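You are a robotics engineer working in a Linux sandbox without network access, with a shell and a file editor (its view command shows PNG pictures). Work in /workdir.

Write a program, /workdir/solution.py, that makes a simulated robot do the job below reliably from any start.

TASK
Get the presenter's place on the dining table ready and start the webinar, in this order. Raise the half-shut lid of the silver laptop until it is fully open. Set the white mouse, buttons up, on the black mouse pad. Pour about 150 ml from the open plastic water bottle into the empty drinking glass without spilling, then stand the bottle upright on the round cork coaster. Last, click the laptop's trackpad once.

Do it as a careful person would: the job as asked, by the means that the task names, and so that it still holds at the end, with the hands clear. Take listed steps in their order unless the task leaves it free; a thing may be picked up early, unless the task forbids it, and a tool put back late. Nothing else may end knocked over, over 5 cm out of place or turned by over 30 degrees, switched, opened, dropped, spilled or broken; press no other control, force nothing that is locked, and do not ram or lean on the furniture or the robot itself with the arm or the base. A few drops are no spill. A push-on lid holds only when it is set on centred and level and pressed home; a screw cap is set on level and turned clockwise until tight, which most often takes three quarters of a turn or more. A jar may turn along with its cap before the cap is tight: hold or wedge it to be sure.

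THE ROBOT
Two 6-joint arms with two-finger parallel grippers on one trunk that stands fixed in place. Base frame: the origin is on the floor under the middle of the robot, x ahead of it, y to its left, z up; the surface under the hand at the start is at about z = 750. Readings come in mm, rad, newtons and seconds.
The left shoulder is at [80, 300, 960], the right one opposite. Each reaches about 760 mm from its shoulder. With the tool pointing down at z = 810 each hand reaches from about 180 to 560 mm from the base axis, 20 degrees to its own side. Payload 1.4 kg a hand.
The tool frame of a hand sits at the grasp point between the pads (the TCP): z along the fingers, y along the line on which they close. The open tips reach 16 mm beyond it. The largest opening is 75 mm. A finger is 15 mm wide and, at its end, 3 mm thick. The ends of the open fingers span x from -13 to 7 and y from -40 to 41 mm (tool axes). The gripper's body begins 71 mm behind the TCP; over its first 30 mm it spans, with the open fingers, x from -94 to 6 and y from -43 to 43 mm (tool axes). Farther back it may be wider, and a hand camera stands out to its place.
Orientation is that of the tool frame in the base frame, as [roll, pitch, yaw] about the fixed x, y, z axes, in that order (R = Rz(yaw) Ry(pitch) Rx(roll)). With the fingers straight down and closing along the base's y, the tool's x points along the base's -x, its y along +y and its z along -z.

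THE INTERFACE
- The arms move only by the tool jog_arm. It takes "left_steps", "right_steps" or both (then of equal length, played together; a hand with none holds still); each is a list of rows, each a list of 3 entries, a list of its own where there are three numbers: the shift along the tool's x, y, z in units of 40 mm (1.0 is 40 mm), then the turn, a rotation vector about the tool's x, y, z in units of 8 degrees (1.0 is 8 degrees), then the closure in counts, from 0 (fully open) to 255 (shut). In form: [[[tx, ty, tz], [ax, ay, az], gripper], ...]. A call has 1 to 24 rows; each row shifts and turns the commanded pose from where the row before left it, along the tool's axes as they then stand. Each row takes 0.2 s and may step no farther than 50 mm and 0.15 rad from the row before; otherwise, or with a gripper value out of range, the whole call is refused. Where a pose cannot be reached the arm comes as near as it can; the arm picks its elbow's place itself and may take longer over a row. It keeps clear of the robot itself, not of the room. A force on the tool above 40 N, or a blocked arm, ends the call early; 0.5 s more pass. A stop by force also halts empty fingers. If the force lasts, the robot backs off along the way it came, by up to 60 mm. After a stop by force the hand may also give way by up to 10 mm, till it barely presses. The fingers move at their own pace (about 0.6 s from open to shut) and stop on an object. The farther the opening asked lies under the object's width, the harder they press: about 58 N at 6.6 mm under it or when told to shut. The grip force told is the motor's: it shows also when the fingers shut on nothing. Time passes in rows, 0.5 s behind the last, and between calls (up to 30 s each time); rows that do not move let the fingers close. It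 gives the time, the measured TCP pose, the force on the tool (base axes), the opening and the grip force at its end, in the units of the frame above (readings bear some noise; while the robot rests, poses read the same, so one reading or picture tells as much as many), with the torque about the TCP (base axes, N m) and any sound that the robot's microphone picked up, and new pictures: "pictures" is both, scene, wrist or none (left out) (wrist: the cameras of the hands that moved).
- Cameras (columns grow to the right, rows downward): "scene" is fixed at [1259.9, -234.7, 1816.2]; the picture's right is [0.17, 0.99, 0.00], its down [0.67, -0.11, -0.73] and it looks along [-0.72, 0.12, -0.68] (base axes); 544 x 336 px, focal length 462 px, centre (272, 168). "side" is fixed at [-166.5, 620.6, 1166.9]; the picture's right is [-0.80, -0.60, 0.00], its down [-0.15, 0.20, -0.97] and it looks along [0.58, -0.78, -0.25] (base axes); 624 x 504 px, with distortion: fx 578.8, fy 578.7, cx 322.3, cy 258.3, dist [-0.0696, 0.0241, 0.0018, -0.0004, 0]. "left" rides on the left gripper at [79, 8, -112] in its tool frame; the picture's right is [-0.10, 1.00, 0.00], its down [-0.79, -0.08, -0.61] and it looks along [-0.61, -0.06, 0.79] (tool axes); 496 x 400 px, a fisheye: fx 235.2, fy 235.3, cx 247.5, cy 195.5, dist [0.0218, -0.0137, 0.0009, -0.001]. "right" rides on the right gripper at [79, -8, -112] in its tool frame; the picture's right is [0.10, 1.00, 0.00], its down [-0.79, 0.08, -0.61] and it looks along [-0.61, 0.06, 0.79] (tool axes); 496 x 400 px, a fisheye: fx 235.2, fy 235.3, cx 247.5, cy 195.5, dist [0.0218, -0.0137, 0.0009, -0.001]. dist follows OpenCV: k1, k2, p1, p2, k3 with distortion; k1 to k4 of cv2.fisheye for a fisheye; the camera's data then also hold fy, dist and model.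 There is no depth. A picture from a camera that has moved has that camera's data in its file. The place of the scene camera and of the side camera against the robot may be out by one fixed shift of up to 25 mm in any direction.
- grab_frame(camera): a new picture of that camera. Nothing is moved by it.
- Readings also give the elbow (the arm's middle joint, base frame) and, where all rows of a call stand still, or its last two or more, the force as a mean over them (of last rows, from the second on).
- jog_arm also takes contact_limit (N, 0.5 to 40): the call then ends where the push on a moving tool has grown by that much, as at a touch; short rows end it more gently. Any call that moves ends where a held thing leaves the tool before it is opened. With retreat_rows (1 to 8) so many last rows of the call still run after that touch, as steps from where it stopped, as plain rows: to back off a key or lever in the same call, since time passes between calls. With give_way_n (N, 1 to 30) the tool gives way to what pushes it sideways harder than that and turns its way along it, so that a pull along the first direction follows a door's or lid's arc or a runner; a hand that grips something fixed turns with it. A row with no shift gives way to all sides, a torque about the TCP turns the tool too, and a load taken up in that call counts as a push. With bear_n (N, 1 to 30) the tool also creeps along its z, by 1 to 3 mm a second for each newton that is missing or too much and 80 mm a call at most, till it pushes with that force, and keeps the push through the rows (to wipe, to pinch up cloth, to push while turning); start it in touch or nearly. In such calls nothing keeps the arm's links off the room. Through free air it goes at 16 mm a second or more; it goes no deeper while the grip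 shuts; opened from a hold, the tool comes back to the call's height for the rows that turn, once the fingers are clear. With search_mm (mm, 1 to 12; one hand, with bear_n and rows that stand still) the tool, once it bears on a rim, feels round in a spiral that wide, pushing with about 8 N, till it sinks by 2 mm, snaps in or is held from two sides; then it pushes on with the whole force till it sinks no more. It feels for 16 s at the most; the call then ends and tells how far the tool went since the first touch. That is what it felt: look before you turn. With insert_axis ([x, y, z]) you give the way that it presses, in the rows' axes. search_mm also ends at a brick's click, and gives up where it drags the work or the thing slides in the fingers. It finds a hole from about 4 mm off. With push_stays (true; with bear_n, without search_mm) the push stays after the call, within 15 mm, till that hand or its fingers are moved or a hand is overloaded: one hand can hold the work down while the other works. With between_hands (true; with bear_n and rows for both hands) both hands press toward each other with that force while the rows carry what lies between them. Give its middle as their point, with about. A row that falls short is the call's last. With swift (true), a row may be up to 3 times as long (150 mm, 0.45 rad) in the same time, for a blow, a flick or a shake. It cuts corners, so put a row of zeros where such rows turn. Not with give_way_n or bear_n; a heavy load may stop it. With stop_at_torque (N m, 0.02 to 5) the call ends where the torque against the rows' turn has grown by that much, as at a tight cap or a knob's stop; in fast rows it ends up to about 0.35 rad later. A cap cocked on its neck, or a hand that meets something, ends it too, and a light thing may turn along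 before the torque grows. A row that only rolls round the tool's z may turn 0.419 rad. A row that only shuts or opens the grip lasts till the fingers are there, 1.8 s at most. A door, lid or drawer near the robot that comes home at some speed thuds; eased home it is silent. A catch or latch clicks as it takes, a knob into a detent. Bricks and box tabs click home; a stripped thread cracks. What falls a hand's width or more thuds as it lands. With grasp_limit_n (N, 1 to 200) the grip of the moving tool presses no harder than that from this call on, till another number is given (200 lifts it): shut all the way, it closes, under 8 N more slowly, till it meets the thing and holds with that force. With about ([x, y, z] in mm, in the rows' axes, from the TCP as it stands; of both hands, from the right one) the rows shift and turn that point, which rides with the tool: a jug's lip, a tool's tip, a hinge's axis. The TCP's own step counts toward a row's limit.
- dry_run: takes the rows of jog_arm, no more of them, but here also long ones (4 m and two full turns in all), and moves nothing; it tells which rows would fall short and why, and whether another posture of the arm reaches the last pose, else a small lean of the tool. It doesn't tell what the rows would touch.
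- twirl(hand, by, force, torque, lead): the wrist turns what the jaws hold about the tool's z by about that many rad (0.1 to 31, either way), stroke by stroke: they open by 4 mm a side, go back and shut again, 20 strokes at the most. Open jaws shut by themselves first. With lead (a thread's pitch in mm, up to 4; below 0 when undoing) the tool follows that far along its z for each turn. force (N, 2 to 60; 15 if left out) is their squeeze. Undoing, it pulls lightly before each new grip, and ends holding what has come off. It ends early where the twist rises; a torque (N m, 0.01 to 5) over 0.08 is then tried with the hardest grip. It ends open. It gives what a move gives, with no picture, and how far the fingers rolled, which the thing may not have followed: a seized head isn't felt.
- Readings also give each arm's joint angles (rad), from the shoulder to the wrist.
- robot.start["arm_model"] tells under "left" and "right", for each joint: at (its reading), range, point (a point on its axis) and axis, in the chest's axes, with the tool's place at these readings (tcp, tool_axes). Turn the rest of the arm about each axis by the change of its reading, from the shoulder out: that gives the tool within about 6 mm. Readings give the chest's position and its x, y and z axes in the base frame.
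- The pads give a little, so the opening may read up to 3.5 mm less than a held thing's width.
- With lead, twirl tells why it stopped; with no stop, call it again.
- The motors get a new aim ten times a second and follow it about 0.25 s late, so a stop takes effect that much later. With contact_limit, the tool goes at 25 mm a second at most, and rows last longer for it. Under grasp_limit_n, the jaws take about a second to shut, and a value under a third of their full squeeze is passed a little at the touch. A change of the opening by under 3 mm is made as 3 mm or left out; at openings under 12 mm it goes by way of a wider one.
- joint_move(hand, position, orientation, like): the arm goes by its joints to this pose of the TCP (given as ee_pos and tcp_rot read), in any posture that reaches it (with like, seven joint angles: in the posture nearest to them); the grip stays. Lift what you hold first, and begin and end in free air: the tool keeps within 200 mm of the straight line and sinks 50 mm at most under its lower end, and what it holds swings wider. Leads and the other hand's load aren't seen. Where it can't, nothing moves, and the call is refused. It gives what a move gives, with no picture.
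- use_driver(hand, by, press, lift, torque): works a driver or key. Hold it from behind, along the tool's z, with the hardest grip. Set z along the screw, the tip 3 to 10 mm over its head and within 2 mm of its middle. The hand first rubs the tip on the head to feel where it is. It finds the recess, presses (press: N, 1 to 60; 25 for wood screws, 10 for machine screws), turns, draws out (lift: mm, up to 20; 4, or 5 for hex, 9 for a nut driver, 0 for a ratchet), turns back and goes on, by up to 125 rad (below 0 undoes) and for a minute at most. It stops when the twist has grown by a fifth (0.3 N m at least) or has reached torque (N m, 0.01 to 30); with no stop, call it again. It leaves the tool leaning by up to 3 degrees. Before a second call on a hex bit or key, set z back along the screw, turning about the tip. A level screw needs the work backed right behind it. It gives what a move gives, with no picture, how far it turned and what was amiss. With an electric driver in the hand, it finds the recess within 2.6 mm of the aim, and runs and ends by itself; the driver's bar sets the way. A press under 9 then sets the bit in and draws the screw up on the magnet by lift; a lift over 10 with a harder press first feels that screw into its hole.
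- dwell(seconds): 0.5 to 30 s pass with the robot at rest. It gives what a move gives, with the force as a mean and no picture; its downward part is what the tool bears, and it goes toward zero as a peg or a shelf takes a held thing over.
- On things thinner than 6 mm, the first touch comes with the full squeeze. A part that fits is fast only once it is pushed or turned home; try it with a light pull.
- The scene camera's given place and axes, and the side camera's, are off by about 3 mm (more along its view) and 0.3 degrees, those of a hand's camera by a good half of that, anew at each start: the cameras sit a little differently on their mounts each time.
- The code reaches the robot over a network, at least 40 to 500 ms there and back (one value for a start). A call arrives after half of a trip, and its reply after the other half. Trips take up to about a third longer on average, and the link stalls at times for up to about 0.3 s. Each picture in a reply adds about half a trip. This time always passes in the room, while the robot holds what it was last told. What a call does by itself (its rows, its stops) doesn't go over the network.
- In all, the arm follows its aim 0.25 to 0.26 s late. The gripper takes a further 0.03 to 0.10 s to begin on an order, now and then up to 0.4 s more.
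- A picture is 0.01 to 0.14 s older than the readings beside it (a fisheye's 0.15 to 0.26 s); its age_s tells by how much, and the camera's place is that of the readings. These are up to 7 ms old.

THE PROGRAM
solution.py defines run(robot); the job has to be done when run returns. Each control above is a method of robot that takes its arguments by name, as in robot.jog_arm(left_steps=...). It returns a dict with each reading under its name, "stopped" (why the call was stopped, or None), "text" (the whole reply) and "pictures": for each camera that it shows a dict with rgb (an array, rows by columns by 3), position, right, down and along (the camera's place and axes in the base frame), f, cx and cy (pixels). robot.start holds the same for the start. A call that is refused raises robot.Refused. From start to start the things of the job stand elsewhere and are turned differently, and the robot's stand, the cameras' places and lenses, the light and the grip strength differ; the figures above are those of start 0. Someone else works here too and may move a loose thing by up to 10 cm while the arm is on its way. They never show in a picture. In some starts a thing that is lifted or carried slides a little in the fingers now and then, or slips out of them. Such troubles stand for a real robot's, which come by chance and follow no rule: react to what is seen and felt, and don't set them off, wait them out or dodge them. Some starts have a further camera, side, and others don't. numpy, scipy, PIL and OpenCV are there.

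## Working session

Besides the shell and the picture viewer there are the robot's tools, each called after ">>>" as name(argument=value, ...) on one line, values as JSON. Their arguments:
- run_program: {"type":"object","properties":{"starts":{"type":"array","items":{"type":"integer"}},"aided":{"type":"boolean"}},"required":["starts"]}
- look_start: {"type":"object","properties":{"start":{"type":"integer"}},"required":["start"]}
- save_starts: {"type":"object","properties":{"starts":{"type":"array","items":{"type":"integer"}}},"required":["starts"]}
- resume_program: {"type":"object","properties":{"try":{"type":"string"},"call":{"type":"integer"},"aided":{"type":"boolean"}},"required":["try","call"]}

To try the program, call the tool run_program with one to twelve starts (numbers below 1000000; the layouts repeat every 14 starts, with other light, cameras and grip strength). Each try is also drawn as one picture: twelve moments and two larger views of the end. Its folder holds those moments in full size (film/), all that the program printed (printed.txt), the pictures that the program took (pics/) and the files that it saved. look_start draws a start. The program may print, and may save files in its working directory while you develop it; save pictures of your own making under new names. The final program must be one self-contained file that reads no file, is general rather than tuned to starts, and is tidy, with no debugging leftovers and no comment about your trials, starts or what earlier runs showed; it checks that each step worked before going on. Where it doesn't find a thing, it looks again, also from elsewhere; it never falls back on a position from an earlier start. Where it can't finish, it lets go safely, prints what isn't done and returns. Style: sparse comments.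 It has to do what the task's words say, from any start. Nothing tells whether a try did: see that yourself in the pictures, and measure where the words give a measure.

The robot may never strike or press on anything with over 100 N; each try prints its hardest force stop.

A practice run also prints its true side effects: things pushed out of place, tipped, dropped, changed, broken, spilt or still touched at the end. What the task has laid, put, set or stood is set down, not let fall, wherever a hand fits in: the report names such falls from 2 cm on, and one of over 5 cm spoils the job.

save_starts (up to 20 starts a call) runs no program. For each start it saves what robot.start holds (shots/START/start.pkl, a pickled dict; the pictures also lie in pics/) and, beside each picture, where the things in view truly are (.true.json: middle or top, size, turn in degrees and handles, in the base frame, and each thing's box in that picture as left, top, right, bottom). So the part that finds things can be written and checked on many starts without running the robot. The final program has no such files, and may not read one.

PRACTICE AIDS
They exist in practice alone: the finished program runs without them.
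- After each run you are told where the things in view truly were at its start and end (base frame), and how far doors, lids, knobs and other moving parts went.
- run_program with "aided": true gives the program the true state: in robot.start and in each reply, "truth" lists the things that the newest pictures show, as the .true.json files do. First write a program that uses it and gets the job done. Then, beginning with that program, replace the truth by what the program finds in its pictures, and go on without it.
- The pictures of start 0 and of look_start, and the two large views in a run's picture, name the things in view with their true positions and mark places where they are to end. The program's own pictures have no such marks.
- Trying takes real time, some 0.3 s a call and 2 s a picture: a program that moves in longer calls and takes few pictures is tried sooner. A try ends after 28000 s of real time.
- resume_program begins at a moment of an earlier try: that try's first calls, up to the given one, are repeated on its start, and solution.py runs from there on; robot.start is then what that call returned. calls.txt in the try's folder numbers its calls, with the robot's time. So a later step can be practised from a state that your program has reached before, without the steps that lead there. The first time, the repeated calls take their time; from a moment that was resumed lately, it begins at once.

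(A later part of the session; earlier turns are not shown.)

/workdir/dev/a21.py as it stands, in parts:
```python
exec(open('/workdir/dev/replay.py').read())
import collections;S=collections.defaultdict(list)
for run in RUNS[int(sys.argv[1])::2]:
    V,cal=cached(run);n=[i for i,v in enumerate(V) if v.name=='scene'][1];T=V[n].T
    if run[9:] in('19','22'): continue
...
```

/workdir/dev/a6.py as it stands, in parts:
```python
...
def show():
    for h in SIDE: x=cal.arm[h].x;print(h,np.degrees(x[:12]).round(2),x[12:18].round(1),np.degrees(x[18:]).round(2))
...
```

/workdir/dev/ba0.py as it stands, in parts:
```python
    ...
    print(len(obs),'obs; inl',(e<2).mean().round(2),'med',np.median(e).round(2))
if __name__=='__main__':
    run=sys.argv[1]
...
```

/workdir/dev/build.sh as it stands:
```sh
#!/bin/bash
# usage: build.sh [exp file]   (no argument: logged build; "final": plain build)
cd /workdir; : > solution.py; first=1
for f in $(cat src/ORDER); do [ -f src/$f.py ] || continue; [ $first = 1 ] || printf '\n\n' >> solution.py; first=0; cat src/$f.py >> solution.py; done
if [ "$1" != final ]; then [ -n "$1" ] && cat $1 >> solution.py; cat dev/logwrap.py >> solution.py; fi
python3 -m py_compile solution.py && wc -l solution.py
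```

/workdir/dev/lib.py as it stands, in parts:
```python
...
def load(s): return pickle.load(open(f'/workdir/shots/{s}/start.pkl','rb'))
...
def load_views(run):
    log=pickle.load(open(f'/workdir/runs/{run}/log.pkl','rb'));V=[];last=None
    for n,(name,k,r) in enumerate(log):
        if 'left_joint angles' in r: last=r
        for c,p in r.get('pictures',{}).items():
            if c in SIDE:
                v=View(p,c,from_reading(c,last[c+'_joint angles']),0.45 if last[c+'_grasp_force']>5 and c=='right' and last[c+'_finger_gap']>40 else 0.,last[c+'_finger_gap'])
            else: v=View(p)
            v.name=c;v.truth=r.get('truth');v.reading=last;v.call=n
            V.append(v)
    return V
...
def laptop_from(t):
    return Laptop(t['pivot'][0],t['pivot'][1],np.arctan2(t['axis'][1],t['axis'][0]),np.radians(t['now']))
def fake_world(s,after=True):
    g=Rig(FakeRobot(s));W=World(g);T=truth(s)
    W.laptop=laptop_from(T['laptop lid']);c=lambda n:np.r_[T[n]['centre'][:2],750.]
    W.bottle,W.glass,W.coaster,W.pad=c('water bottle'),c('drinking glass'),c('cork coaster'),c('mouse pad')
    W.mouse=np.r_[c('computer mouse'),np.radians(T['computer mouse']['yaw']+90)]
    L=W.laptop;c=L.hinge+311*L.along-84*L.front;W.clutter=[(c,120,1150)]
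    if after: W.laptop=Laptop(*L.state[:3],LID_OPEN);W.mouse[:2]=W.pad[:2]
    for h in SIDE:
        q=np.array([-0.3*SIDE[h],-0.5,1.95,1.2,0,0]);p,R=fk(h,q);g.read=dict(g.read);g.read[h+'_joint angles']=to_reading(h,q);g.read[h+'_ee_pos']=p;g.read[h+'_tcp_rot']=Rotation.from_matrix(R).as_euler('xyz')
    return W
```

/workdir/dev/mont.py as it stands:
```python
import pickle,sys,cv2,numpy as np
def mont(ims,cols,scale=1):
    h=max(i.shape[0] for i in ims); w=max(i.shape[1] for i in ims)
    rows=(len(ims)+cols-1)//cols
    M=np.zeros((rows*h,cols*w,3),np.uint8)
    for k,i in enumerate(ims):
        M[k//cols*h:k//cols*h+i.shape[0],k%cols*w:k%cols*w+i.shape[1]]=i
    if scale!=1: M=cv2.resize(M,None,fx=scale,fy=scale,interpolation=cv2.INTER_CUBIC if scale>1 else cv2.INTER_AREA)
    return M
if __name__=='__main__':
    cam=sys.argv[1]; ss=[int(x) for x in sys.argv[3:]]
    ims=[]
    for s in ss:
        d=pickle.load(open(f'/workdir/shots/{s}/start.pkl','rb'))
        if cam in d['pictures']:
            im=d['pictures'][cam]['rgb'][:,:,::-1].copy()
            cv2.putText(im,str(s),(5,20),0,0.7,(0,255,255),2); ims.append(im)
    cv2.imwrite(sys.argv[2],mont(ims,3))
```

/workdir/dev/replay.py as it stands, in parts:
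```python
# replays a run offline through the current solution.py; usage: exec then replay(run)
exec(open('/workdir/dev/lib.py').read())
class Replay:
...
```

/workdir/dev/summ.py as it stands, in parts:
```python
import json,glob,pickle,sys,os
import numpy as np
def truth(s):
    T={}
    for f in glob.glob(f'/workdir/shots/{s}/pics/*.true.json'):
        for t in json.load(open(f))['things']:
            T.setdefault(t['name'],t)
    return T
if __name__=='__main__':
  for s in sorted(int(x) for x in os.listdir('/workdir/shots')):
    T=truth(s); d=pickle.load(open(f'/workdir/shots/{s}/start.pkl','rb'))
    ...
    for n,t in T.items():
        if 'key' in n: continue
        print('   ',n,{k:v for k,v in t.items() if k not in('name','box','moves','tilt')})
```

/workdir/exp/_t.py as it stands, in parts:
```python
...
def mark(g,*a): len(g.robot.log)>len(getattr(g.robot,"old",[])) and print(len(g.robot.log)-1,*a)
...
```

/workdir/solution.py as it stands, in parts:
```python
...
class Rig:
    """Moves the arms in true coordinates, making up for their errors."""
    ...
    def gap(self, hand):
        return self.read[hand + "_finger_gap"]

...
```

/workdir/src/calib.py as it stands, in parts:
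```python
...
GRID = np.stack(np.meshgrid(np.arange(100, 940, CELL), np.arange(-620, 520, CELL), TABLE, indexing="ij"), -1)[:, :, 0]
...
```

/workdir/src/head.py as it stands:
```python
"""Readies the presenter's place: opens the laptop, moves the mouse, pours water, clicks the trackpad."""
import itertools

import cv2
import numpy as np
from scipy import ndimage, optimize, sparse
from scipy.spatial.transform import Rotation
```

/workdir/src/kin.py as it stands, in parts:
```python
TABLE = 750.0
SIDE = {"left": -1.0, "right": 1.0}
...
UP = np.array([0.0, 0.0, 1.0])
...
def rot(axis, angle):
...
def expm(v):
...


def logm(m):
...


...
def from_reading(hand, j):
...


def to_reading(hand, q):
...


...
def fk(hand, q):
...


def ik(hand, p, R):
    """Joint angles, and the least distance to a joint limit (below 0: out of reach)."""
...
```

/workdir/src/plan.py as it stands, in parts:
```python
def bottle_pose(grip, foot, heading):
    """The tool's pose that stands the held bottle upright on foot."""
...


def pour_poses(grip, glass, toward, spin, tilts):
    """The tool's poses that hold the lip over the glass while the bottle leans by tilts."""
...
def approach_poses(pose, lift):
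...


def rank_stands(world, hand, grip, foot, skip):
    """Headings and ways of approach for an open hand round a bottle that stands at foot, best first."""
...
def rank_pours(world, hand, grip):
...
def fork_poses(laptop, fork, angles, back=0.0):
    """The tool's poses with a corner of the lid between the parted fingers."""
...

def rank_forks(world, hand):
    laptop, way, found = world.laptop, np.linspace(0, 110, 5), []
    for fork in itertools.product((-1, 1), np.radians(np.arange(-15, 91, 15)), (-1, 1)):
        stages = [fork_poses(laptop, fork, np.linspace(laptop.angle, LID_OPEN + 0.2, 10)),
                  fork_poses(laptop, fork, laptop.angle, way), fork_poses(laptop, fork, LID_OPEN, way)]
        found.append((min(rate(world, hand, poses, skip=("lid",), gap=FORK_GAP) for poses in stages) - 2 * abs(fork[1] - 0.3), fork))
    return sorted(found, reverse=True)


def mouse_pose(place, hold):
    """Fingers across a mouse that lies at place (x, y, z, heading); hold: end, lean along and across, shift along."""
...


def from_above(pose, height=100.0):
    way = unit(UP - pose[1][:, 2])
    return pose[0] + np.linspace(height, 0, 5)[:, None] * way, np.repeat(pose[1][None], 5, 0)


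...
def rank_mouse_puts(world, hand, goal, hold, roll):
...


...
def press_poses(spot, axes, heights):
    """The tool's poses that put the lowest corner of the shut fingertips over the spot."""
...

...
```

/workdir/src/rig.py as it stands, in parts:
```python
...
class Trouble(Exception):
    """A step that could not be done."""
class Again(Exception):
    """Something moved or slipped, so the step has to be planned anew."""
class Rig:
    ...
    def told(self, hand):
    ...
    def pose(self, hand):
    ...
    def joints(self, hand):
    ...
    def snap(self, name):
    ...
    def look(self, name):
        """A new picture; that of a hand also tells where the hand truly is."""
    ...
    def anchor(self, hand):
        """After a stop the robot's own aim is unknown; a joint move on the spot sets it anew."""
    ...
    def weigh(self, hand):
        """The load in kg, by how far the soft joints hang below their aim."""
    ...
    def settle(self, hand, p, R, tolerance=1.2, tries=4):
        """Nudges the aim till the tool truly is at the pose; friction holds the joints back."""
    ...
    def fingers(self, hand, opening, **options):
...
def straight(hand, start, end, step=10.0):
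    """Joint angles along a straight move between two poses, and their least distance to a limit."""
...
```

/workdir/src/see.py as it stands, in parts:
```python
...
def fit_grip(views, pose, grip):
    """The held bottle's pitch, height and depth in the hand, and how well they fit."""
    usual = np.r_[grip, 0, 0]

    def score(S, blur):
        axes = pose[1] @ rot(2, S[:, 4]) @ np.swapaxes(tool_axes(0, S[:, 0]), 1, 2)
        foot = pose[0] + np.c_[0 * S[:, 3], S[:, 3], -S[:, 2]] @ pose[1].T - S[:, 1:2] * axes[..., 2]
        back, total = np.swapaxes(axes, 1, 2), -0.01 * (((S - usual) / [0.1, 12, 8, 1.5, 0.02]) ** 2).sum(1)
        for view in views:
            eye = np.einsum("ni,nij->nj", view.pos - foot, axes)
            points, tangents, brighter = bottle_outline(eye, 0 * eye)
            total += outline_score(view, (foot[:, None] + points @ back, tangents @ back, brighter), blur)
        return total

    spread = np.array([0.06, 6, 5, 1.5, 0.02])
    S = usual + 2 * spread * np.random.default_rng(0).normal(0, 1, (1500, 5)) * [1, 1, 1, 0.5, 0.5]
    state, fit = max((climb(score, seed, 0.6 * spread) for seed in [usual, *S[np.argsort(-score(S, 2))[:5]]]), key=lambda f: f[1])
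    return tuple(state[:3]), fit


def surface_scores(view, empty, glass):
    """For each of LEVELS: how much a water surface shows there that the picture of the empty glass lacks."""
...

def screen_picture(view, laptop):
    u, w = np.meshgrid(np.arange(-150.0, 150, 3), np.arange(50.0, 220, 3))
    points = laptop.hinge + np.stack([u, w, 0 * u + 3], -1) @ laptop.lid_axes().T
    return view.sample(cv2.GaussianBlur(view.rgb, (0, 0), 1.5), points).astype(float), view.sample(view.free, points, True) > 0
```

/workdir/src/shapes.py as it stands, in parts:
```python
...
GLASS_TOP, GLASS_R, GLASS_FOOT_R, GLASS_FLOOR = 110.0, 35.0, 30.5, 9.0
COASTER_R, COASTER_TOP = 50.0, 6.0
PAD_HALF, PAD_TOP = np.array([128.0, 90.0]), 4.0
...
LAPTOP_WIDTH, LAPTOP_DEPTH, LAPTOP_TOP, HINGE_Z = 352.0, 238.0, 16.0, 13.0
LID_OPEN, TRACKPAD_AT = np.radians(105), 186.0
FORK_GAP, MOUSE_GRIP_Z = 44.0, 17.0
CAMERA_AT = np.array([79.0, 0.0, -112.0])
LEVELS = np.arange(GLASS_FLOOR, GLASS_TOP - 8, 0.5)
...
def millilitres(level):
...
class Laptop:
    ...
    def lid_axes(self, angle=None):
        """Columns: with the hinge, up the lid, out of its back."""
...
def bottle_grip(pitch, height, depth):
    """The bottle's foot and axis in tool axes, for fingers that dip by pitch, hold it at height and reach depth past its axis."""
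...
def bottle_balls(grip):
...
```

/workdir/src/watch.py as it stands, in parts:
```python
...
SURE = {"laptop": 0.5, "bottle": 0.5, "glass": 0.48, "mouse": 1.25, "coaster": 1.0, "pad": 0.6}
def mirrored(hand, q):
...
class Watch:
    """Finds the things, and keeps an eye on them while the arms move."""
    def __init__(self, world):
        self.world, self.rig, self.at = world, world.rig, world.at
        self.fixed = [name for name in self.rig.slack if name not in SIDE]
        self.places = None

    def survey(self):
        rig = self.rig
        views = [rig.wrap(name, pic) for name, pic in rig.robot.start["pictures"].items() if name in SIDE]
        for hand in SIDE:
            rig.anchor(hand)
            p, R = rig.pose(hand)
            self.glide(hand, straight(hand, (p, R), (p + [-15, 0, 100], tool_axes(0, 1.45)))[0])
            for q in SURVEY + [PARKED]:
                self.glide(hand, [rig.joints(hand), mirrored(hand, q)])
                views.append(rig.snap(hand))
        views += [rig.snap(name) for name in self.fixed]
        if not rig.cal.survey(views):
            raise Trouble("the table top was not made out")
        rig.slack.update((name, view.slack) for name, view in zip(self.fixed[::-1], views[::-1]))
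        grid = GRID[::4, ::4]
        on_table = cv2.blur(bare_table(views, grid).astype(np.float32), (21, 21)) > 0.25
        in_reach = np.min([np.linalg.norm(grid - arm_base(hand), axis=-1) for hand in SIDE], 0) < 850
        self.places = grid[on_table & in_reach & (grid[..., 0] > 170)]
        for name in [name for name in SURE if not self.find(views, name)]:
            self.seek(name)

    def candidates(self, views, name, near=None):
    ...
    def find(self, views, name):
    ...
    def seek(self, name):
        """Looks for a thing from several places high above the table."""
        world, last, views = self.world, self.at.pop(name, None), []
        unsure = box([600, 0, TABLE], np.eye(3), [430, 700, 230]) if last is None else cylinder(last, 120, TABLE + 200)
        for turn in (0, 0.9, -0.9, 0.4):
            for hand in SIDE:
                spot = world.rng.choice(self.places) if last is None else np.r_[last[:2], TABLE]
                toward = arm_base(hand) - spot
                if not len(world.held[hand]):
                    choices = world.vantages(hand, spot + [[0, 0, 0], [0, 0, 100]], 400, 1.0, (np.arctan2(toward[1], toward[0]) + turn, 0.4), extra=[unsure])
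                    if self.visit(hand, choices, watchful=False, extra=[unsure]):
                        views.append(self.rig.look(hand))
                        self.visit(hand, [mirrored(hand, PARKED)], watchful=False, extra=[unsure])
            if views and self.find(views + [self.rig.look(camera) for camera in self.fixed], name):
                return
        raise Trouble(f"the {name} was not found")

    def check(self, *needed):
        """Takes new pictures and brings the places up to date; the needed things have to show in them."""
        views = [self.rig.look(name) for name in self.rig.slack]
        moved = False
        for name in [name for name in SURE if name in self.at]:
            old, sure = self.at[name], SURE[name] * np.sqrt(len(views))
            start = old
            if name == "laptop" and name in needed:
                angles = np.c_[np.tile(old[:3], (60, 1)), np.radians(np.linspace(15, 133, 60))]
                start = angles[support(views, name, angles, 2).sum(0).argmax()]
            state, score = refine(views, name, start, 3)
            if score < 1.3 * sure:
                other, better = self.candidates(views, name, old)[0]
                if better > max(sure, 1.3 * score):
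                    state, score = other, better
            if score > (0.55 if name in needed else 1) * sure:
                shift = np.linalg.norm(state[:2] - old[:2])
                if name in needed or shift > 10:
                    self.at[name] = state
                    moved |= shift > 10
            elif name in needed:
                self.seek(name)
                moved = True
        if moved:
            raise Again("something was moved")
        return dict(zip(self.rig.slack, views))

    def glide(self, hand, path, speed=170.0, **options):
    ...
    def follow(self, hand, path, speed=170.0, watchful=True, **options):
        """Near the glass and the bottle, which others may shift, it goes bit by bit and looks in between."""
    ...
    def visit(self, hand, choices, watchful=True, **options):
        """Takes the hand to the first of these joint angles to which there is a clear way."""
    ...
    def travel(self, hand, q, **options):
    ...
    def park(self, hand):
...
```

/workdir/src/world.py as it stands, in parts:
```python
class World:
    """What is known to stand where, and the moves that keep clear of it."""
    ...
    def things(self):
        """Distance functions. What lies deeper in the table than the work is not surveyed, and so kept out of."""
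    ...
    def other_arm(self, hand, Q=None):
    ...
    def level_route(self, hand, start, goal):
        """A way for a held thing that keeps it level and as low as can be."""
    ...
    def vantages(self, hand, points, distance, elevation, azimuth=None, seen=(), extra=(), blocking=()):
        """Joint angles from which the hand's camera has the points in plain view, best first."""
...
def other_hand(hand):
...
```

```bash
cd /workdir; export OMP_NUM_THREADS=1 OPENBLAS_NUM_THREADS=1; python3 - <<'EOF'
s=open('src/see.py').read()
s=s.replace("normal(0, 1, (1500, 5))","normal(0, 1, (3000, 5))").replace("np.argsort(-score(S, 2))[:5]","np.argsort(-score(S, 2))[:8]")
s=s.replace('''def screen_picture''','''class Gauge:
    """Follows the rising water in the glass through the pictures of a camera at rest."""

    def __init__(self, view, glass, level):
        self.before, self.glass, self.level = view, glass, level
        self.evidence = -np.abs(LEVELS - level)
        self.wet = False

    def update(self, view):
        scores = surface_scores(view, self.before, self.glass)
        rise = LEVELS[:, None] - LEVELS
        cost = np.where(rise < 0, -0.3 * rise, 0.01 * rise + 0.001 * rise ** 2)
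        self.evidence = (self.evidence - cost).max(1) + np.maximum(scores - 0.3, 0)
        k = self.evidence.argmax()
        self.level, self.wet = LEVELS[k], self.wet or scores[k] > 0.5
        return self.level


def screen_picture''')
open('src/see.py','w').write(s)

s=open('src/watch.py').read()
s=s.replace("        self.places = None\n","        self.places, self.lost = None, set()\n")
s=s.replace('''        for name in [name for name in SURE if not self.find(views, name)]:
            self.seek(name)
''','''        self.lost = {name for name in SURE if not self.find(views, name)}
''')
s=s.replace("world, last, views = self.world, self.at.pop(name, None), []","world, last, views = self.world, self.at.get(name), []")
s=s.replace('''                    choices = world.vantages(hand, spot + [[0, 0, 0], [0, 0, 100]], 400, 1.0, (np.arctan2(toward[1], toward[0]) + turn, 0.4), extra=[unsure])
''','''                    azimuth = np.arctan2(toward[1], toward[0]) + turn, 0.4
                    choices = world.vantages(hand, spot + [[0, 0, 0], [0, 0, 100]], 400, 1.0, azimuth, (name,), [unsure])
''')
s=s.replace('''for camera in self.fixed], name):
                return
''','''for camera in self.fixed], name):
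                self.lost.discard(name)
                return
''')
s=s.replace("        moved = False\n","        news = []\n")
s=s.replace('''                if name in needed or shift > 10:
                    self.at[name] = state
                    moved |= shift > 10
            elif name in needed:
                self.seek(name)
                moved = True
        if moved:
            raise Again("something was moved")
''','''                if name in needed or shift > 10:
                    self.at[name] = state
                if shift > 10:
                    news.append(f"the {name} has moved")
            elif name in needed:
                self.lost.add(name)
                news.append(f"the {name} is out of sight")
        if news:
            raise Again(", ".join(news))
''')
open('src/watch.py','w').write(s)
EOF
cat > src/job.py <<'EOF'
GRIPS = [(np.radians(18), 105, 14), (np.radians(8), 105, 5), (np.radians(24), 112, 10)]
POUR_LEVEL = np.interp(150, millilitres(LEVELS), LEVELS)
NOTHING = np.zeros((0, 4))


class Job:
    """The steps of the work. Each ends with a look at its result, and is done anew while that is wanting."""

    def __init__(self, robot):
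        self.rig = Rig(robot)
        self.world = World(self.rig)
        self.watch = Watch(self.world)
        self.at = self.world.at
        self.hand = self.thing = self.grip = self.width = None
        self.level, self.clicked = GLASS_FLOOR, False

    def to_do(self):
        at = self.at
        steps = [("open the laptop", self.open_lid, "laptop" in at and at["laptop"][3] > LID_OPEN - 0.03),
                 ("set the mouse on its pad", self.move_mouse, self.lies_on("mouse", "pad", 40)),
                 ("pour the water", self.pour, self.level > POUR_LEVEL - 6),
                 ("stand the bottle on the coaster", self.stand_bottle, self.lies_on("bottle", "coaster", 15)),
                 ("click the trackpad", self.click, self.clicked)]
        return [(words, step) for words, step, done in steps if not done]

    def lies_on(self, name, base, within):
        if not {name, base} <= set(self.at) - self.watch.lost:
            return False
        return np.linalg.norm(self.at[name][:2] - self.seat(base)[:2]) < within

    def seat(self, base):
        place = self.at[base]
        return place + COASTER_TOP * UP if base == "coaster" else place[:3] + rot(2, place[3]) @ [-20, 0, PAD_TOP]

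    def work(self):
        self.watch.survey()
        tries = collections.Counter()
        while self.to_do():
            words, step = self.to_do()[0]
            tries[words] += 1
            if tries[words] > 10:
                raise Trouble(f"too many attempts to {words}")
            try:
                self.take_stock()
                if (words, step) == self.to_do()[0]:
                    step()
            except Again as reason:
                print(f"Trying anew to {words}: {reason}")

    def take_stock(self):
        self.notice_loss()
        for hand in self.free_hands():
            self.rig.fingers(hand, 75)
            self.watch.park(hand)
        for name in sorted(self.watch.lost):
            self.watch.seek(name)

    def finish(self):
        self.notice_loss()
        if self.thing:
            self.put_aside()
        for hand in SIDE:
            self.rig.fingers(hand, 75)
            self.watch.park(hand)

    def free_hands(self):
        return [hand for hand in SIDE if not self.thing or hand != self.hand]

    def choose(self, rank, *args):
        """The free hand whose plan rates best, and that plan."""
        plan, hand = max(((rank(self.world, hand, *args)[0], hand) for hand in self.free_hands()), key=lambda f: f[0][0])
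        if plan[0] < 0:
            raise Trouble("neither hand has room for the next move")
        return (hand, *plan[1:])

    def keep_near(self, *places):
        self.world.depth = max(place[0] for place in places) + 100

    def move(self, hand, p, R, speed=60.0, **options):
        self.watch.glide(hand, straight(hand, self.rig.pose(hand), (p, R))[0], speed, **options)

    def back_off(self, hand, p, R):
        self.rig.anchor(hand)
        self.rig.glide(hand, straight(hand, self.rig.pose(hand), (p, R))[0], 70)

    def reach(self, hand, name, plan, opening, pause):
        """Moves in along the planned poses, with a fresh look at the thing from the first one and at the pause."""
        P, R = plan()
        entry = P[0], R[0]
        self.rig.fingers(hand, opening)
        self.watch.travel(hand, ik(hand, *entry)[0])
        try:
            for k in (0, pause):
                if k:
                    self.move(hand, P[k], R[k], keep_trim=True)
                self.watch.check(name)
                P, R = plan()
                if np.linalg.norm(logm(R[0].T @ entry[1])) > 0.25:
                    raise Again(f"the {name} has turned")
                self.rig.settle(hand, P[k], R[k])
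            self.move(hand, P[-1], R[-1], 40, keep_trim=True)
            self.rig.settle(hand, P[-1], R[-1], tries=3)
        except Again:
            self.back_off(hand, *entry)
            raise
        return entry

    def take(self, hand, name, grip, entry, force, width, kg, lift):
        rig, opening = self.rig, self.rig.gap(hand)
        if abs(rig.fingers(hand, 0, grasp_limit_n=force) - width) > 6:
            rig.fingers(hand, opening)
            self.back_off(hand, *entry)
            raise Again(f"the fingers missed the {name}")
        self.hand, self.thing, self.grip, self.width = hand, name, grip, rig.gap(hand)
        self.world.held[hand] = bottle_balls(grip) if name == "bottle" else mouse_balls(grip)
        rig.load[hand] = kg
        del self.at[name]
        p, R = rig.pose(hand)
        self.move(hand, p + lift * UP, R, 25)
        self.feel()

    def feel(self):
        if abs(self.rig.gap(self.hand) - self.width) > 6:
            raise Again(f"the {self.thing} has slipped")

    def let_go(self, place):
        self.at[self.thing], self.thing = place, None
        self.world.held[self.hand], self.rig.load[self.hand] = NOTHING, 0.0

    def notice_loss(self):
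        """Where the fingers have lost their thing, takes them away from it and has it looked for."""
        if self.thing and abs(self.rig.gap(self.hand) - self.width) > 6:
            name, (p, R) = self.thing, self.rig.pose(self.hand)
            self.watch.lost.add(name)
            if name == "mouse":
                self.let_go(np.r_[p[:2], TABLE, np.arctan2(R[0, 1], -R[1, 1])])
                self.back_off(self.hand, p + 90 * UP, R)
            else:
                self.let_go(np.r_[(p + R @ bottle_grip(*self.grip)[0])[:2], TABLE])
                self.rig.fingers(self.hand, 75)
                self.back_off(self.hand, p - 85 * R[:, 2], R)

    def carry(self, p, R):
        path = self.world.level_route(self.hand, self.rig.pose(self.hand), (p, R))
        if path is None:
            raise Again(f"no clear way for the {self.thing}")
        self.watch.follow(self.hand, path, 100, turn=0.45, ease=True)
        self.feel()

    def set_down(self, place, P, R, opening):
        """Lowers the held thing to the last of the poses till its weight is off the hand, and leaves by the first."""
        rig, hand = self.rig, self.hand
        rig.settle(hand, P[-1] + 16 * UP, R[-1])
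        self.feel()
        self.move(hand, P[-1] - 2 * UP, R[-1], 20, keep_trim=True)
        rig.settle(hand, P[-1] - 2 * UP, R[-1], 3, 2)
        self.let_go(place)
        rig.glide(hand, straight(hand, rig.pose(hand), (P[-1] - 3 * UP, R[-1]))[0], 10)
        rig.fingers(hand, opening)
        self.back_off(hand, P[0], R[0])

    def put_aside(self):
        """Sets the held thing down on the nearest bare place."""
        places, (p, _) = self.watch.places, self.rig.pose(self.hand)
        room = np.min([distance(places + 15 * UP) for name, distance in self.world.things().items() if name != "table"], 0)
        for place in sorted(places[room > 75], key=lambda place: np.linalg.norm(place - p))[:200:25]:
            with contextlib.suppress(Again, Trouble):
                return self.put_bottle(place) if self.thing == "bottle" else self.put_mouse(place)

    def open_lid(self):
        rig, world = self.rig, self.world
        self.watch.check("laptop")
        laptop = world.laptop
        self.keep_near(*(laptop.hinge + end * LAPTOP_WIDTH / 2 * laptop.along + LAPTOP_DEPTH * laptop.front for end in (-1, 1)))
        hand, fork = self.choose(rank_forks)
        self.reach(hand, "laptop", lambda: fork_poses(world.laptop, fork, world.laptop.angle, np.linspace(110, 0, 6)), FORK_GAP, 2)

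        def swing(by):
            start = fork_angle(world.laptop, rig.pose(hand)[0])
            P, R = fork_poses(world.laptop, fork, start + np.linspace(0, by, 2 + int(abs(by) / 0.1))[1:])
            stopped = rig.glide(hand, [rig.joints(hand), *ik(hand, P, R)[0]], 70, 0.3, keep_trim=by > 0)
            return stopped or rig.settle(hand, P[-1], R[-1], 4, 1) > 25

        try:
            for play in (FORK_PLAY, 0, 0):
                if swing(LID_OPEN + 0.05 - world.laptop.angle + play):
                    raise Again("the lid is stuck")
                self.watch.check("laptop")
                if world.laptop.angle > LID_OPEN:
                    break
        finally:
            rig.anchor(hand)
            swing(-FORK_PLAY)
            p, R = rig.pose(hand)
            self.back_off(hand, p - 110 * R[:, 2], R)
        self.watch.check("laptop")

    def move_mouse(self):
        world, at = self.world, self.at
        if self.thing != "mouse":
            self.watch.check("mouse", "pad")
            self.keep_near(at["mouse"], at["pad"], world.laptop.hinge)
            hand, hold = self.choose(rank_mouse_holds, self.seat("pad"))
            entry = self.reach(hand, "mouse", lambda: from_above(mouse_pose(at["mouse"], hold)), 70, 2)
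            self.take(hand, "mouse", hold, entry, 20, 56, 0.09, 22)
        self.put_mouse(self.seat("pad"), "pad")
        self.watch.check("mouse")

    def put_mouse(self, spot, *base):
        hand = self.hand
        score, place = rank_mouse_puts(self.world, hand, spot, self.grip, self.rig.joints(hand)[5])[0]
        if score < 0:
            raise Trouble("the mouse cannot be set down there")
        P, R = from_above(mouse_pose(place, self.grip))
        self.carry(P[-1] + 18 * UP, R[-1])
        self.watch.check(*base)
        self.set_down(place, P, R, 70)

    def plan_bottle(self, pouring):
        """The hand and the grip that suit all that is still to be done with the bottle."""
        world, found = self.world, []
        for hand, grip in itertools.product(self.free_hands(), GRIPS):
            pick = rank_stands(world, hand, grip, self.at["bottle"], ("bottle",))[0]
            score = min(pick[0], rank_stands(world, hand, grip, self.seat("coaster"), ("bottle",))[0][0])
            if pouring and score > 0:
                score = min(score, rank_pours(world, hand, grip)[0][0])
            found.append((score - 3 * GRIPS.index(grip), hand, grip, pick[1:]))
        if max(found)[0] < -6:
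            raise Trouble("neither hand has room to handle the bottle")
        return max(found)[1:]

    def pick_bottle(self, hand, grip, heading, lift):
        entry = self.reach(hand, "bottle", lambda: approach_poses(bottle_pose(grip, self.at["bottle"], heading), lift), 75, 2)
        self.take(hand, "bottle", grip, entry, 35, 62, 0.4, 28)
        self.rig.load[hand] = np.clip(self.rig.weigh(hand), 0.15, 0.6)

    def sight_grip(self, views):
        self.grip, fit = fit_grip(views, self.rig.pose(self.hand), self.grip)
        self.world.held[self.hand] = bottle_balls(self.grip)
        return fit

    def post_observer(self, hand, Q):
        """Places the other hand's camera where it sees the glass while this hand goes through the joint angles Q."""
        world, observer = self.world, other_hand(hand)
        points = self.at["glass"] + np.array([0, 35, 70, 140])[:, None] * UP
        sweep = world.other_arm(observer, Q)
        for distance, elevation in ((200, 0.42), (270, 0.5), (330, 0.65)):
            if self.watch.visit(observer, world.vantages(observer, points, distance, elevation, None, ("glass", "bottle"), [sweep], [sweep])):
                return observer
        raise Again("no view of the glass")

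    def pour(self):
        rig, world, watch, at = self.rig, self.world, self.watch, self.at
        watch.check("glass", *({"bottle"} & set(at)))
        self.keep_near(*(at[name] for name in ("glass", "bottle", "coaster") if name in at), rig.pose(self.hand or "left")[0])
        hand, grip, way = (self.hand, self.grip, None) if self.thing else self.plan_bottle(True)
        score, toward, spin = rank_pours(world, hand, grip)[0]
        if score < -6:
            raise Trouble("there is no room to pour")
        sweep = [ik(hand, *pour_poses(grip, at["glass"], toward, spin, np.radians(np.arange(0, 111, 10))))[0]]
        if way:
            sweep.append(ik(hand, *approach_poses(bottle_pose(grip, at["bottle"], way[0]), way[1]))[0])
        observer = self.post_observer(hand, np.vstack(sweep))
        watch.check("glass")
        if way:
            self.pick_bottle(hand, grip, *way)
        self.sight_grip([rig.look(hand)])

        def poses(*degrees):
            return pour_poses(self.grip, at["glass"], toward, spin, np.radians(degrees))

        def lean(degrees, turn, **options):
            start = np.degrees(np.arccos((rig.pose(hand)[1] @ bottle_grip(*self.grip)[1])[2]))
            P, R = poses(*np.linspace(start, degrees, 2 + int(abs(degrees - start) / 6))[1:])
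            return rig.glide(hand, [rig.joints(hand), *ik(hand, P, R)[0]], 100, turn, **options)

        self.carry(*(part[0] for part in poses(0)))
        watch.check("glass")
        try:
            lean(45, 0.35, ease=True)
            views = watch.check("glass")
            self.sight_grip([views[hand], views[observer]])
            self.trickle(lean, observer)
        finally:
            rig.anchor(hand)
            lean(50, 0.45, keep_trim=True)
            lean(0, 0.35, ease=True)

    def trickle(self, lean, observer):
        """Tips the bottle bit by bit, the slower the nearer the water comes to its mark."""
        rig, tilt, rate = self.rig, 45.0, 0.0
        gauge = Gauge(rig.snap(observer), self.at["glass"], self.level)
        then = rig.read["time_s"]
        while self.level + rate < POUR_LEVEL - 1:
            tilt += np.clip(0.045 * (POUR_LEVEL - self.level - 3 * rate), 0.1, 1.5) if gauge.wet else 2
            if tilt > 110:
                raise Trouble("the bottle is empty")
            if lean(tilt, 0.15, keep_trim=True):
                raise Again(rig.read["stopped"])
            self.feel()
            rise = gauge.update(rig.snap(observer)) - self.level
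            rate, then = max(rise, 0) / (rig.read["time_s"] - then), rig.read["time_s"]
            self.level = gauge.level

    def stand_bottle(self):
        if not self.thing:
            self.watch.check("bottle", "coaster")
            hand, grip, way = self.plan_bottle(False)
            self.pick_bottle(hand, grip, *way)
        self.watch.check("coaster")
        self.put_bottle(self.seat("coaster"), "coaster")
        self.watch.check("bottle")

    def put_bottle(self, foot, *base):
        rig, hand = self.rig, self.hand
        self.sight_grip([rig.look(hand)])
        score, heading, lift = rank_stands(self.world, hand, self.grip, foot, ())[0]
        if score < -6:
            raise Trouble("the bottle cannot be stood there")
        self.carry(*bottle_pose(self.grip, foot + 22 * UP, heading))
        self.sight_grip(list(self.watch.check().values()))
        self.set_down(foot, *approach_poses(bottle_pose(self.grip, foot, heading), lift), 75)

    def screen(self, hand, q):
        self.watch.travel(hand, q)
        return [screen_picture(self.rig.look(name), self.world.laptop) for name in [hand] + self.watch.fixed]

    def click(self):
        rig, world = self.rig, self.world
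        self.watch.check("laptop")
        laptop = world.laptop
        self.keep_near(*(laptop.hinge + end * LAPTOP_WIDTH / 2 * laptop.along + LAPTOP_DEPTH * laptop.front for end in (-1, 1)))
        hand, spot, axes = self.choose(rank_presses)
        middle = laptop.hinge + laptop.lid_axes() @ np.array([[-90, 135, 0], [90, 135, 0], [0, 60, 0], [0, 210, 0]]).T[..., None].T[0].T.T[0] * 0
        points = laptop.hinge + np.array([[-90, 135, 0], [90, 135, 0], [0, 60, 0], [0, 210, 0]]) @ laptop.lid_axes().T
        self.watch.visit(hand, world.vantages(hand, points, 330, 0.45, (np.arctan2(laptop.front[1], laptop.front[0]), 0.5), ("lid", "laptop")))
        vantage = rig.joints(hand)
        before = self.screen(hand, vantage)
        entry = self.reach(hand, "laptop", lambda: press_poses(spot, axes, np.array([70, 35, 12])), 0, 1)
        p, R = press_poses(spot, axes, np.array([-36]))
        self.clicked = True
        rig.glide(hand, straight(hand, rig.pose(hand), (p[0], R[0]))[0], 45, keep_trim=True, rest=2)
        resisted = rig.pose(hand)[0][2] - p[0][2]
        self.back_off(hand, *entry)
        rig.fingers(hand, 75)
        after = self.screen(hand, vantage)
        print("resisted", resisted, [(m & n).mean().round(2) for (a, m), (b, n) in zip(before, after)], [np.abs(a - b).mean().round(1) for (a, m), (b, n) in zip(before, after)])
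        rig.robot.notes.append(("screen", before, after))


def run(robot):
    job = Job(robot)
    for part in (job.work, job.finish):
        try:
            part()
        except (Trouble, Again, robot.Refused) as reason:
            print("Stopped:", reason)
    left = [words for words, _ in job.to_do()]
    print("Not done: " + "; ".join(left) if left else f"All done, with about {millilitres(job.level):.0f} ml in the glass.")
EOF
sed -i '/middle = laptop.hinge + laptop.lid_axes() @/d' src/job.py
python3 - <<'EOF'
s=open('/workdir/src/head.py').read()
s=s.replace("import itertools","import collections\nimport contextlib\nimport itertools");open('/workdir/src/head.py','w').write(s)
s=open('/workdir/src/shapes.py').read()
s=s.replace("FORK_GAP, MOUSE_GRIP_Z = 44.0, 17.0","FORK_GAP, FORK_PLAY, MOUSE_GRIP_Z = 44.0, 0.1, 17.0");open('/workdir/src/shapes.py','w').write(s)
s=open('/workdir/src/plan.py').read()
s=s.replace('''def rank_forks''','''def fork_angle(laptop, p):
    return np.arctan2((p - laptop.hinge)[2], (p - laptop.hinge) @ laptop.front) - np.arctan2(6, LAPTOP_DEPTH - 28)


def rank_forks''')
s=s.replace('''def from_above''','''def mouse_balls(hold):
    p, R = mouse_pose(np.zeros(4), hold)
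    return np.array([np.r_[([x, y, 14] - p) @ R, 15] for x in (-36, -12, 12, 36) for y in (-14, 14)])


def from_above''')
open('/workdir/src/plan.py','w').write(s)
EOF
cat > dev/logwrap.py <<'EOF'


import pickle as _pickle, traceback as _tb, time as _time
np.set_printoptions(precision=1,suppress=True,linewidth=200)
_NAMES={'glass':'drinking glass','bottle':'water bottle','coaster':'cork coaster','pad':'mouse pad','mouse':'computer mouse','laptop':'laptop lid'}
class _Log:
    def __init__(self, robot):
        self._r=robot; self.start=robot.start; self.Refused=robot.Refused; self.notes=[]; self.T={}; self.trace=[]
        self.log=[('start',None,self.start)]
    def __getattr__(self,name):
        f=getattr(self._r,name)
        def call(**k):
            r=f(**k); self.log.append((name,k,r))
            self.T.update({t['name']:t for t in r.get('truth') or []})
            if r.get('stopped'): self.say('STOP',r['stopped'][:100])
            return r
        return call
    def say(self,*a): self.trace.append(f'{len(self.log)-1} '+' '.join(str(x) for x in a))
    def errs(self,at):
        out=[]
        for n,s in at.items():
            t=self.T.get(_NAMES[n])
            if t is None: out.append(f'{n[:3]} {s[:2].round()}');continue
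            d=s[:2]-np.array(t['pivot' if n=='laptop' else 'centre'][:2])
            out.append(f'{n[:3]} {d[0]:.0f},{d[1]:.0f}'+(f' {np.degrees(s[3]):.1f}/{t["now"]}' if n=='laptop' else ''))
        return '; '.join(out)
_L=None
def _wrap(cls,name,show):
    f=getattr(cls,name)
    def g(self,*a,**k):
        t0=_time.process_time()
        try: r=f(self,*a,**k)
        except Exception as e:
            _L.say(name,'!!',type(e).__name__,str(e)[:80],show(self,a,None) if name=='check' else '');raise
        _L.say(name,show(self,a,r),f'[{_time.process_time()-t0:.0f}s]');return r
    setattr(cls,name,g)
_fmt=lambda x:str([np.round(y,2).tolist() if not isinstance(y,str) else y for y in x if not (isinstance(y,np.ndarray) and y.ndim>1)])
_wrap(Watch,'check',lambda s,a,r:f'{a} '+_L.errs(s.at))
_wrap(Watch,'survey',lambda s,a,r:f'{s.lost} '+_L.errs(s.at))
_wrap(Watch,'seek',lambda s,a,r:f'{a} '+_L.errs(s.at))
_wrap(Job,'choose',lambda s,a,r:a[0].__name__+_fmt(r))
_wrap(Job,'plan_bottle',lambda s,a,r:_fmt(r))
_wrap(Job,'reach',lambda s,a,r:f'{a[:2]} err {s.rig.pose(a[0])[0]-a[2]()[0][-1]}')
_wrap(Job,'take',lambda s,a,r:f'{a[:2]} gap {s.width} weigh {s.rig.weigh(a[0]):.2f} z {s.rig.pose(a[0])[0][2]:.0f} {_L.T.get(_NAMES[a[1]],{}).get("foot_top_z")}')
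_wrap(Job,'carry',lambda s,a,r:f'err {s.rig.pose(s.hand)[0]-a[0]}')
_wrap(Job,'set_down',lambda s,a,r:f'{a[0]}')
def _grip(s,a,r):
    p,R=s.rig.pose(s.hand);foot,axis=bottle_grip(*s.grip);t=_L.T.get('water bottle')
    return f'{np.degrees(s.grip[0]):.1f} {np.array(s.grip[1:])} fit {r:.2f} tilt {np.degrees(np.arccos((R@axis)[2])):.1f} load {s.rig.load[s.hand]:.2f}'+(f' true {t["tilt"]} err {p+R@(foot+106.5*axis)-t["centre"]}' if t else '')
_wrap(Job,'sight_grip',_grip)
_wrap(Job,'post_observer',lambda s,a,r:f'{r} {s.rig.pose(r)[0]+s.rig.pose(r)[1]@CAMERA_AT-s.at["glass"]}')
def _gauge(s,a,r):
    v=a[0];_L.notes.append(('gauge',len(_L.log)-1,v.pos,v.R,s.glass,s.before.pos,s.before.R))
    return f'{r} wet {s.wet} t {_L.log[-2][2].get("time_s")} tilt {_L.T.get("water bottle",{}).get("tilt")}'
_wrap(Gauge,'update',_gauge)
for _n in ('open_lid','move_mouse','pour','stand_bottle','click','put_aside'): _wrap(Job,_n,lambda s,a,r:f'END t={s.rig.read["time_s"]}')
_run=run
def run(robot):
    global _L
    L=_L=_Log(robot)
    try: _run(L)
    except Exception: print(_tb.format_exc()[-900:])
    finally:
        _pickle.dump(L.log,open('log.pkl','wb')); _pickle.dump(L.notes,open('notes.pkl','wb')); open('trace.txt','w').write('\n'.join(L.trace)+'\n')
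EOF
dev/build.sh
```

```text
1742 solution.py
```

```bash
cd /workdir; export OMP_NUM_THREADS=1 OPENBLAS_NUM_THREADS=1; cat > dev/ideal.py <<'EOF'
# the job on an ideal robot with perfect sight; usage: ideal.py layouts... [shift=name:seed]
exec(open('/workdir/dev/lib.py').read())
import traceback
class Ideal:
    class Refused(Exception): pass
    def __init__(s,n):
        s.start=load(n);s.r=dict(s.start);s.notes=[];s.calls=0;s.job=None;s.least=(999,'')
        s.pose={h:fk(h,from_reading(h,s.r[h+'_joint angles'])) for h in SIDE};s.update()
    def update(s):
        s.r=dict(s.r,stopped=None)
        for h,(p,R) in s.pose.items():
            q=ik(h,p,R)[0];s.r[h+'_joint angles']=to_reading(h,q);s.r[h+'_ee_pos']=p;s.r[h+'_tcp_rot']=Rotation.from_matrix(R).as_euler('xyz')
        s.calls+=1;return s.r
    def joint_move(s,**k): return s.update()
    def jog_arm(s,**k):
        for h in SIDE:
            rows=k.get(h+'_steps')
            if not rows: continue
            assert len(rows)<=24
            p,R=s.pose[h]
            for t,w,g in rows:
                assert np.linalg.norm(t)*40<=50 and np.linalg.norm(w)*np.radians(8)<=0.15,(t,w)
                p=p+R@np.array(t)*40;R=R@expm(np.array(w)*np.radians(8))
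            s.pose[h]=p,R;s.r['time_s']+=0.2*len(rows)+0.7
            gap=75*(1-g/255)
            if g==255 and 'grasp_limit_n' in k: gap={20:56,35:62}[k['grasp_limit_n']]
            elif g==255 and s.r[h+'_finger_gap']>50 and s.job.thing and s.job.hand==h: gap=s.r[h+'_finger_gap']
            s.r[h+'_finger_gap']=gap
        return s.update()
Rig.command=lambda s,h,q:q
Rig.pose=lambda s,h:s.told(h)
Rig.weigh=lambda s,h:0.4
Rig.look=Rig.snap=lambda s,n:None
Job.sight_grip=lambda s,v:1
Job.screen=lambda s,h,q:(s.watch.travel(h,q),[])[1]
class Gauge:
    def __init__(s,v,g,l): s.level,s.wet,s.n=l,False,0
    def update(s,v):
        s.n+=1
        if s.n>17: s.wet=True;s.level+=4
        return s.level
def simulate(n,moves={},verbose=False):
    rb=Ideal(n);job=rb.job=Job(rb);T=truth(n);at=job.at
    def survey():
        for h in SIDE: rb.pose[h]=fk(h,mirrored(h,PARKED));job.rig.aim[h]=rb.pose[h]
        job.rig.read=rb.update();c=lambda n:np.r_[T[n]['centre'][:2],750.]
        at.update(laptop=laptop_from(T['laptop lid']).state,bottle=c('water bottle'),glass=c('drinking glass'),coaster=c('cork coaster'),
                  pad=np.r_[c('mouse pad'),np.radians(T['mouse pad']['yaw']+60)],mouse=np.r_[c('computer mouse'),np.radians(T['computer mouse']['yaw']+90)])
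        for k,d in moves.items(): at[k][:2]+=d
        job.watch.places=GRID[::4,::4].reshape(-1,3)
    def check(*need):
        job.checks=getattr(job,'checks',0)+1
        for h in SIDE:
            L=job.world.laptop;p=job.rig.pose(h)[0];d=p-L.hinge
            if abs(job.rig.gap(h)-FORK_GAP)<1 and abs(abs(d@L.along)-148)<5: at['laptop'][3]=max(at['laptop'][3],fork_angle(L,p)-0.1)
        return {k:None for k in job.rig.slack}
    job.watch.survey=survey;job.watch.check=check
    out=[]
    for name in ('choose','plan_bottle','post_observer'):
        def wrap(f,name=name):
            def g(*a):
                r=f(*a);out.append(r[0] if name=='post_observer' else r[0][0]+(str(GRIPS.index(r[1])) if name=='plan_bottle' else ''));return r
            return g
        setattr(job,name,wrap(getattr(job,name)))
    t0=time.time()
    try:
        job.work();job.finish()
    except (Trouble,Again) as e: out.append('!! '+str(e))
    print(n,moves,' '.join(out),'calls',rb.calls,'checks',job.checks,'t',round(rb.r['time_s']),'cpu',round(time.time()-t0),flush=True)
    return job
if __name__=='__main__':
    for n in sys.argv[1:]: simulate(int(n))
EOF
(python3 dev/ideal.py 0 1 2 3 4 5 6 > /tmp/o1 2>&1 &  python3 dev/ideal.py 7 8 9 10 11 12 13 > /tmp/o2 2>&1; wait); cat /tmp/o1 /tmp/o2 | grep -v resisted | cut -c1-250 | uniq -c
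```

```text
      1 0 {} l l r0 l l calls 100 checks 27 t 190 cpu 4
      1 Traceback (most recent call last):
      1   File "/workdir/dev/ideal.py", line 72, in <module>
      1     for n in sys.argv[1:]: simulate(int(n))
      1                            ~~~~~~~~^^^^^^^^
      1   File "/workdir/dev/ideal.py", line 67, in simulate
      1     job.work();job.finish()
      1     ~~~~~~~~^^
      1   File "/workdir/src/job.py", line 46, in work
      1     step()
      1     ~~~~^^
      1   File "/workdir/src/job.py", line 333, in click
      1     hand, spot, axes = self.choose(rank_presses)
      1                        ~~~~~~~~~~~^^^^^^^^^^^^^^
      1   File "/workdir/dev/ideal.py", line 62, in g
      1     r=f(*a);out.append(r[0] if name=='post_observer' else r[0][0]+(str(GRIPS.index(r[1])) if name=='plan_bottle' else ''));return r
      1   File "/workdir/src/job.py", line 71, in choose
      1     plan, hand = max(((rank(self.world, hand, *args)[0], hand) for hand in self.free_hands()), key=lambda f: f[0][0])
      1                  ~~~^^^^^^^^^^^^^^^^^^^^^^^^^^^^^^^^^^^^^^^^^^^^^^^^^^^^^^^^^^^^^^^^^^^^^^^^^^^^^^^^^^^^^^^^^^^^^^^^^
      1   File "/workdir/src/job.py", line 71, in <genexpr>
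      1     plan, hand = max(((rank(self.world, hand, *args)[0], hand) for hand in self.free_hands()), key=lambda f: f[0][0])
      1                        ~~~~~~~~~~~~~~~~~~~~~~~~~~~~~^^^
      1 IndexError: list index out of range
     10 Trying anew to pour the water: no view of the glass
      1 7 {} l l r0 r0 r0 r0 r0 r0 r0 r0 r0 r0 !! too many attempts to pour the water calls 49 checks 21 t 80 cpu 22
      2 Trying anew to pour the water: no view of the glass
      1 Traceback (most recent call last):
      1   File "/workdir/dev/ideal.py", line 72, in <module>
      1     for n in sys.argv[1:]: simulate(int(n))
      1                            ~~~~~~~~^^^^^^^^
      1   File "/workdir/dev/ideal.py", line 67, in simulate
      1     job.work();job.finish()
      1     ~~~~~~~~^^
      1   File "/workdir/src/job.py", line 46, in work
      1     step()
      1     ~~~~^^
      1   File "/workdir/src/job.py", line 333, in click
      1     hand, spot, axes = self.choose(rank_presses)
      1                        ~~~~~~~~~~~^^^^^^^^^^^^^^
      1   File "/workdir/dev/ideal.py", line 62, in g
      1     r=f(*a);out.append(r[0] if name=='post_observer' else r[0][0]+(str(GRIPS.index(r[1])) if name=='plan_bottle' else ''));return r
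      1   File "/workdir/src/job.py", line 71, in choose
      1     plan, hand = max(((rank(self.world, hand, *args)[0], hand) for hand in self.free_hands()), key=lambda f: f[0][0])
      1                  ~~~^^^^^^^^^^^^^^^^^^^^^^^^^^^^^^^^^^^^^^^^^^^^^^^^^^^^^^^^^^^^^^^^^^^^^^^^^^^^^^^^^^^^^^^^^^^^^^^^^
      1   File "/workdir/src/job.py", line 71, in <genexpr>
      1     plan, hand = max(((rank(self.world, hand, *args)[0], hand) for hand in self.free_hands()), key=lambda f: f[0][0])
      1                        ~~~~~~~~~~~~~~~~~~~~~~~~~~~~~^^^
      1 IndexError: list index out of range
```

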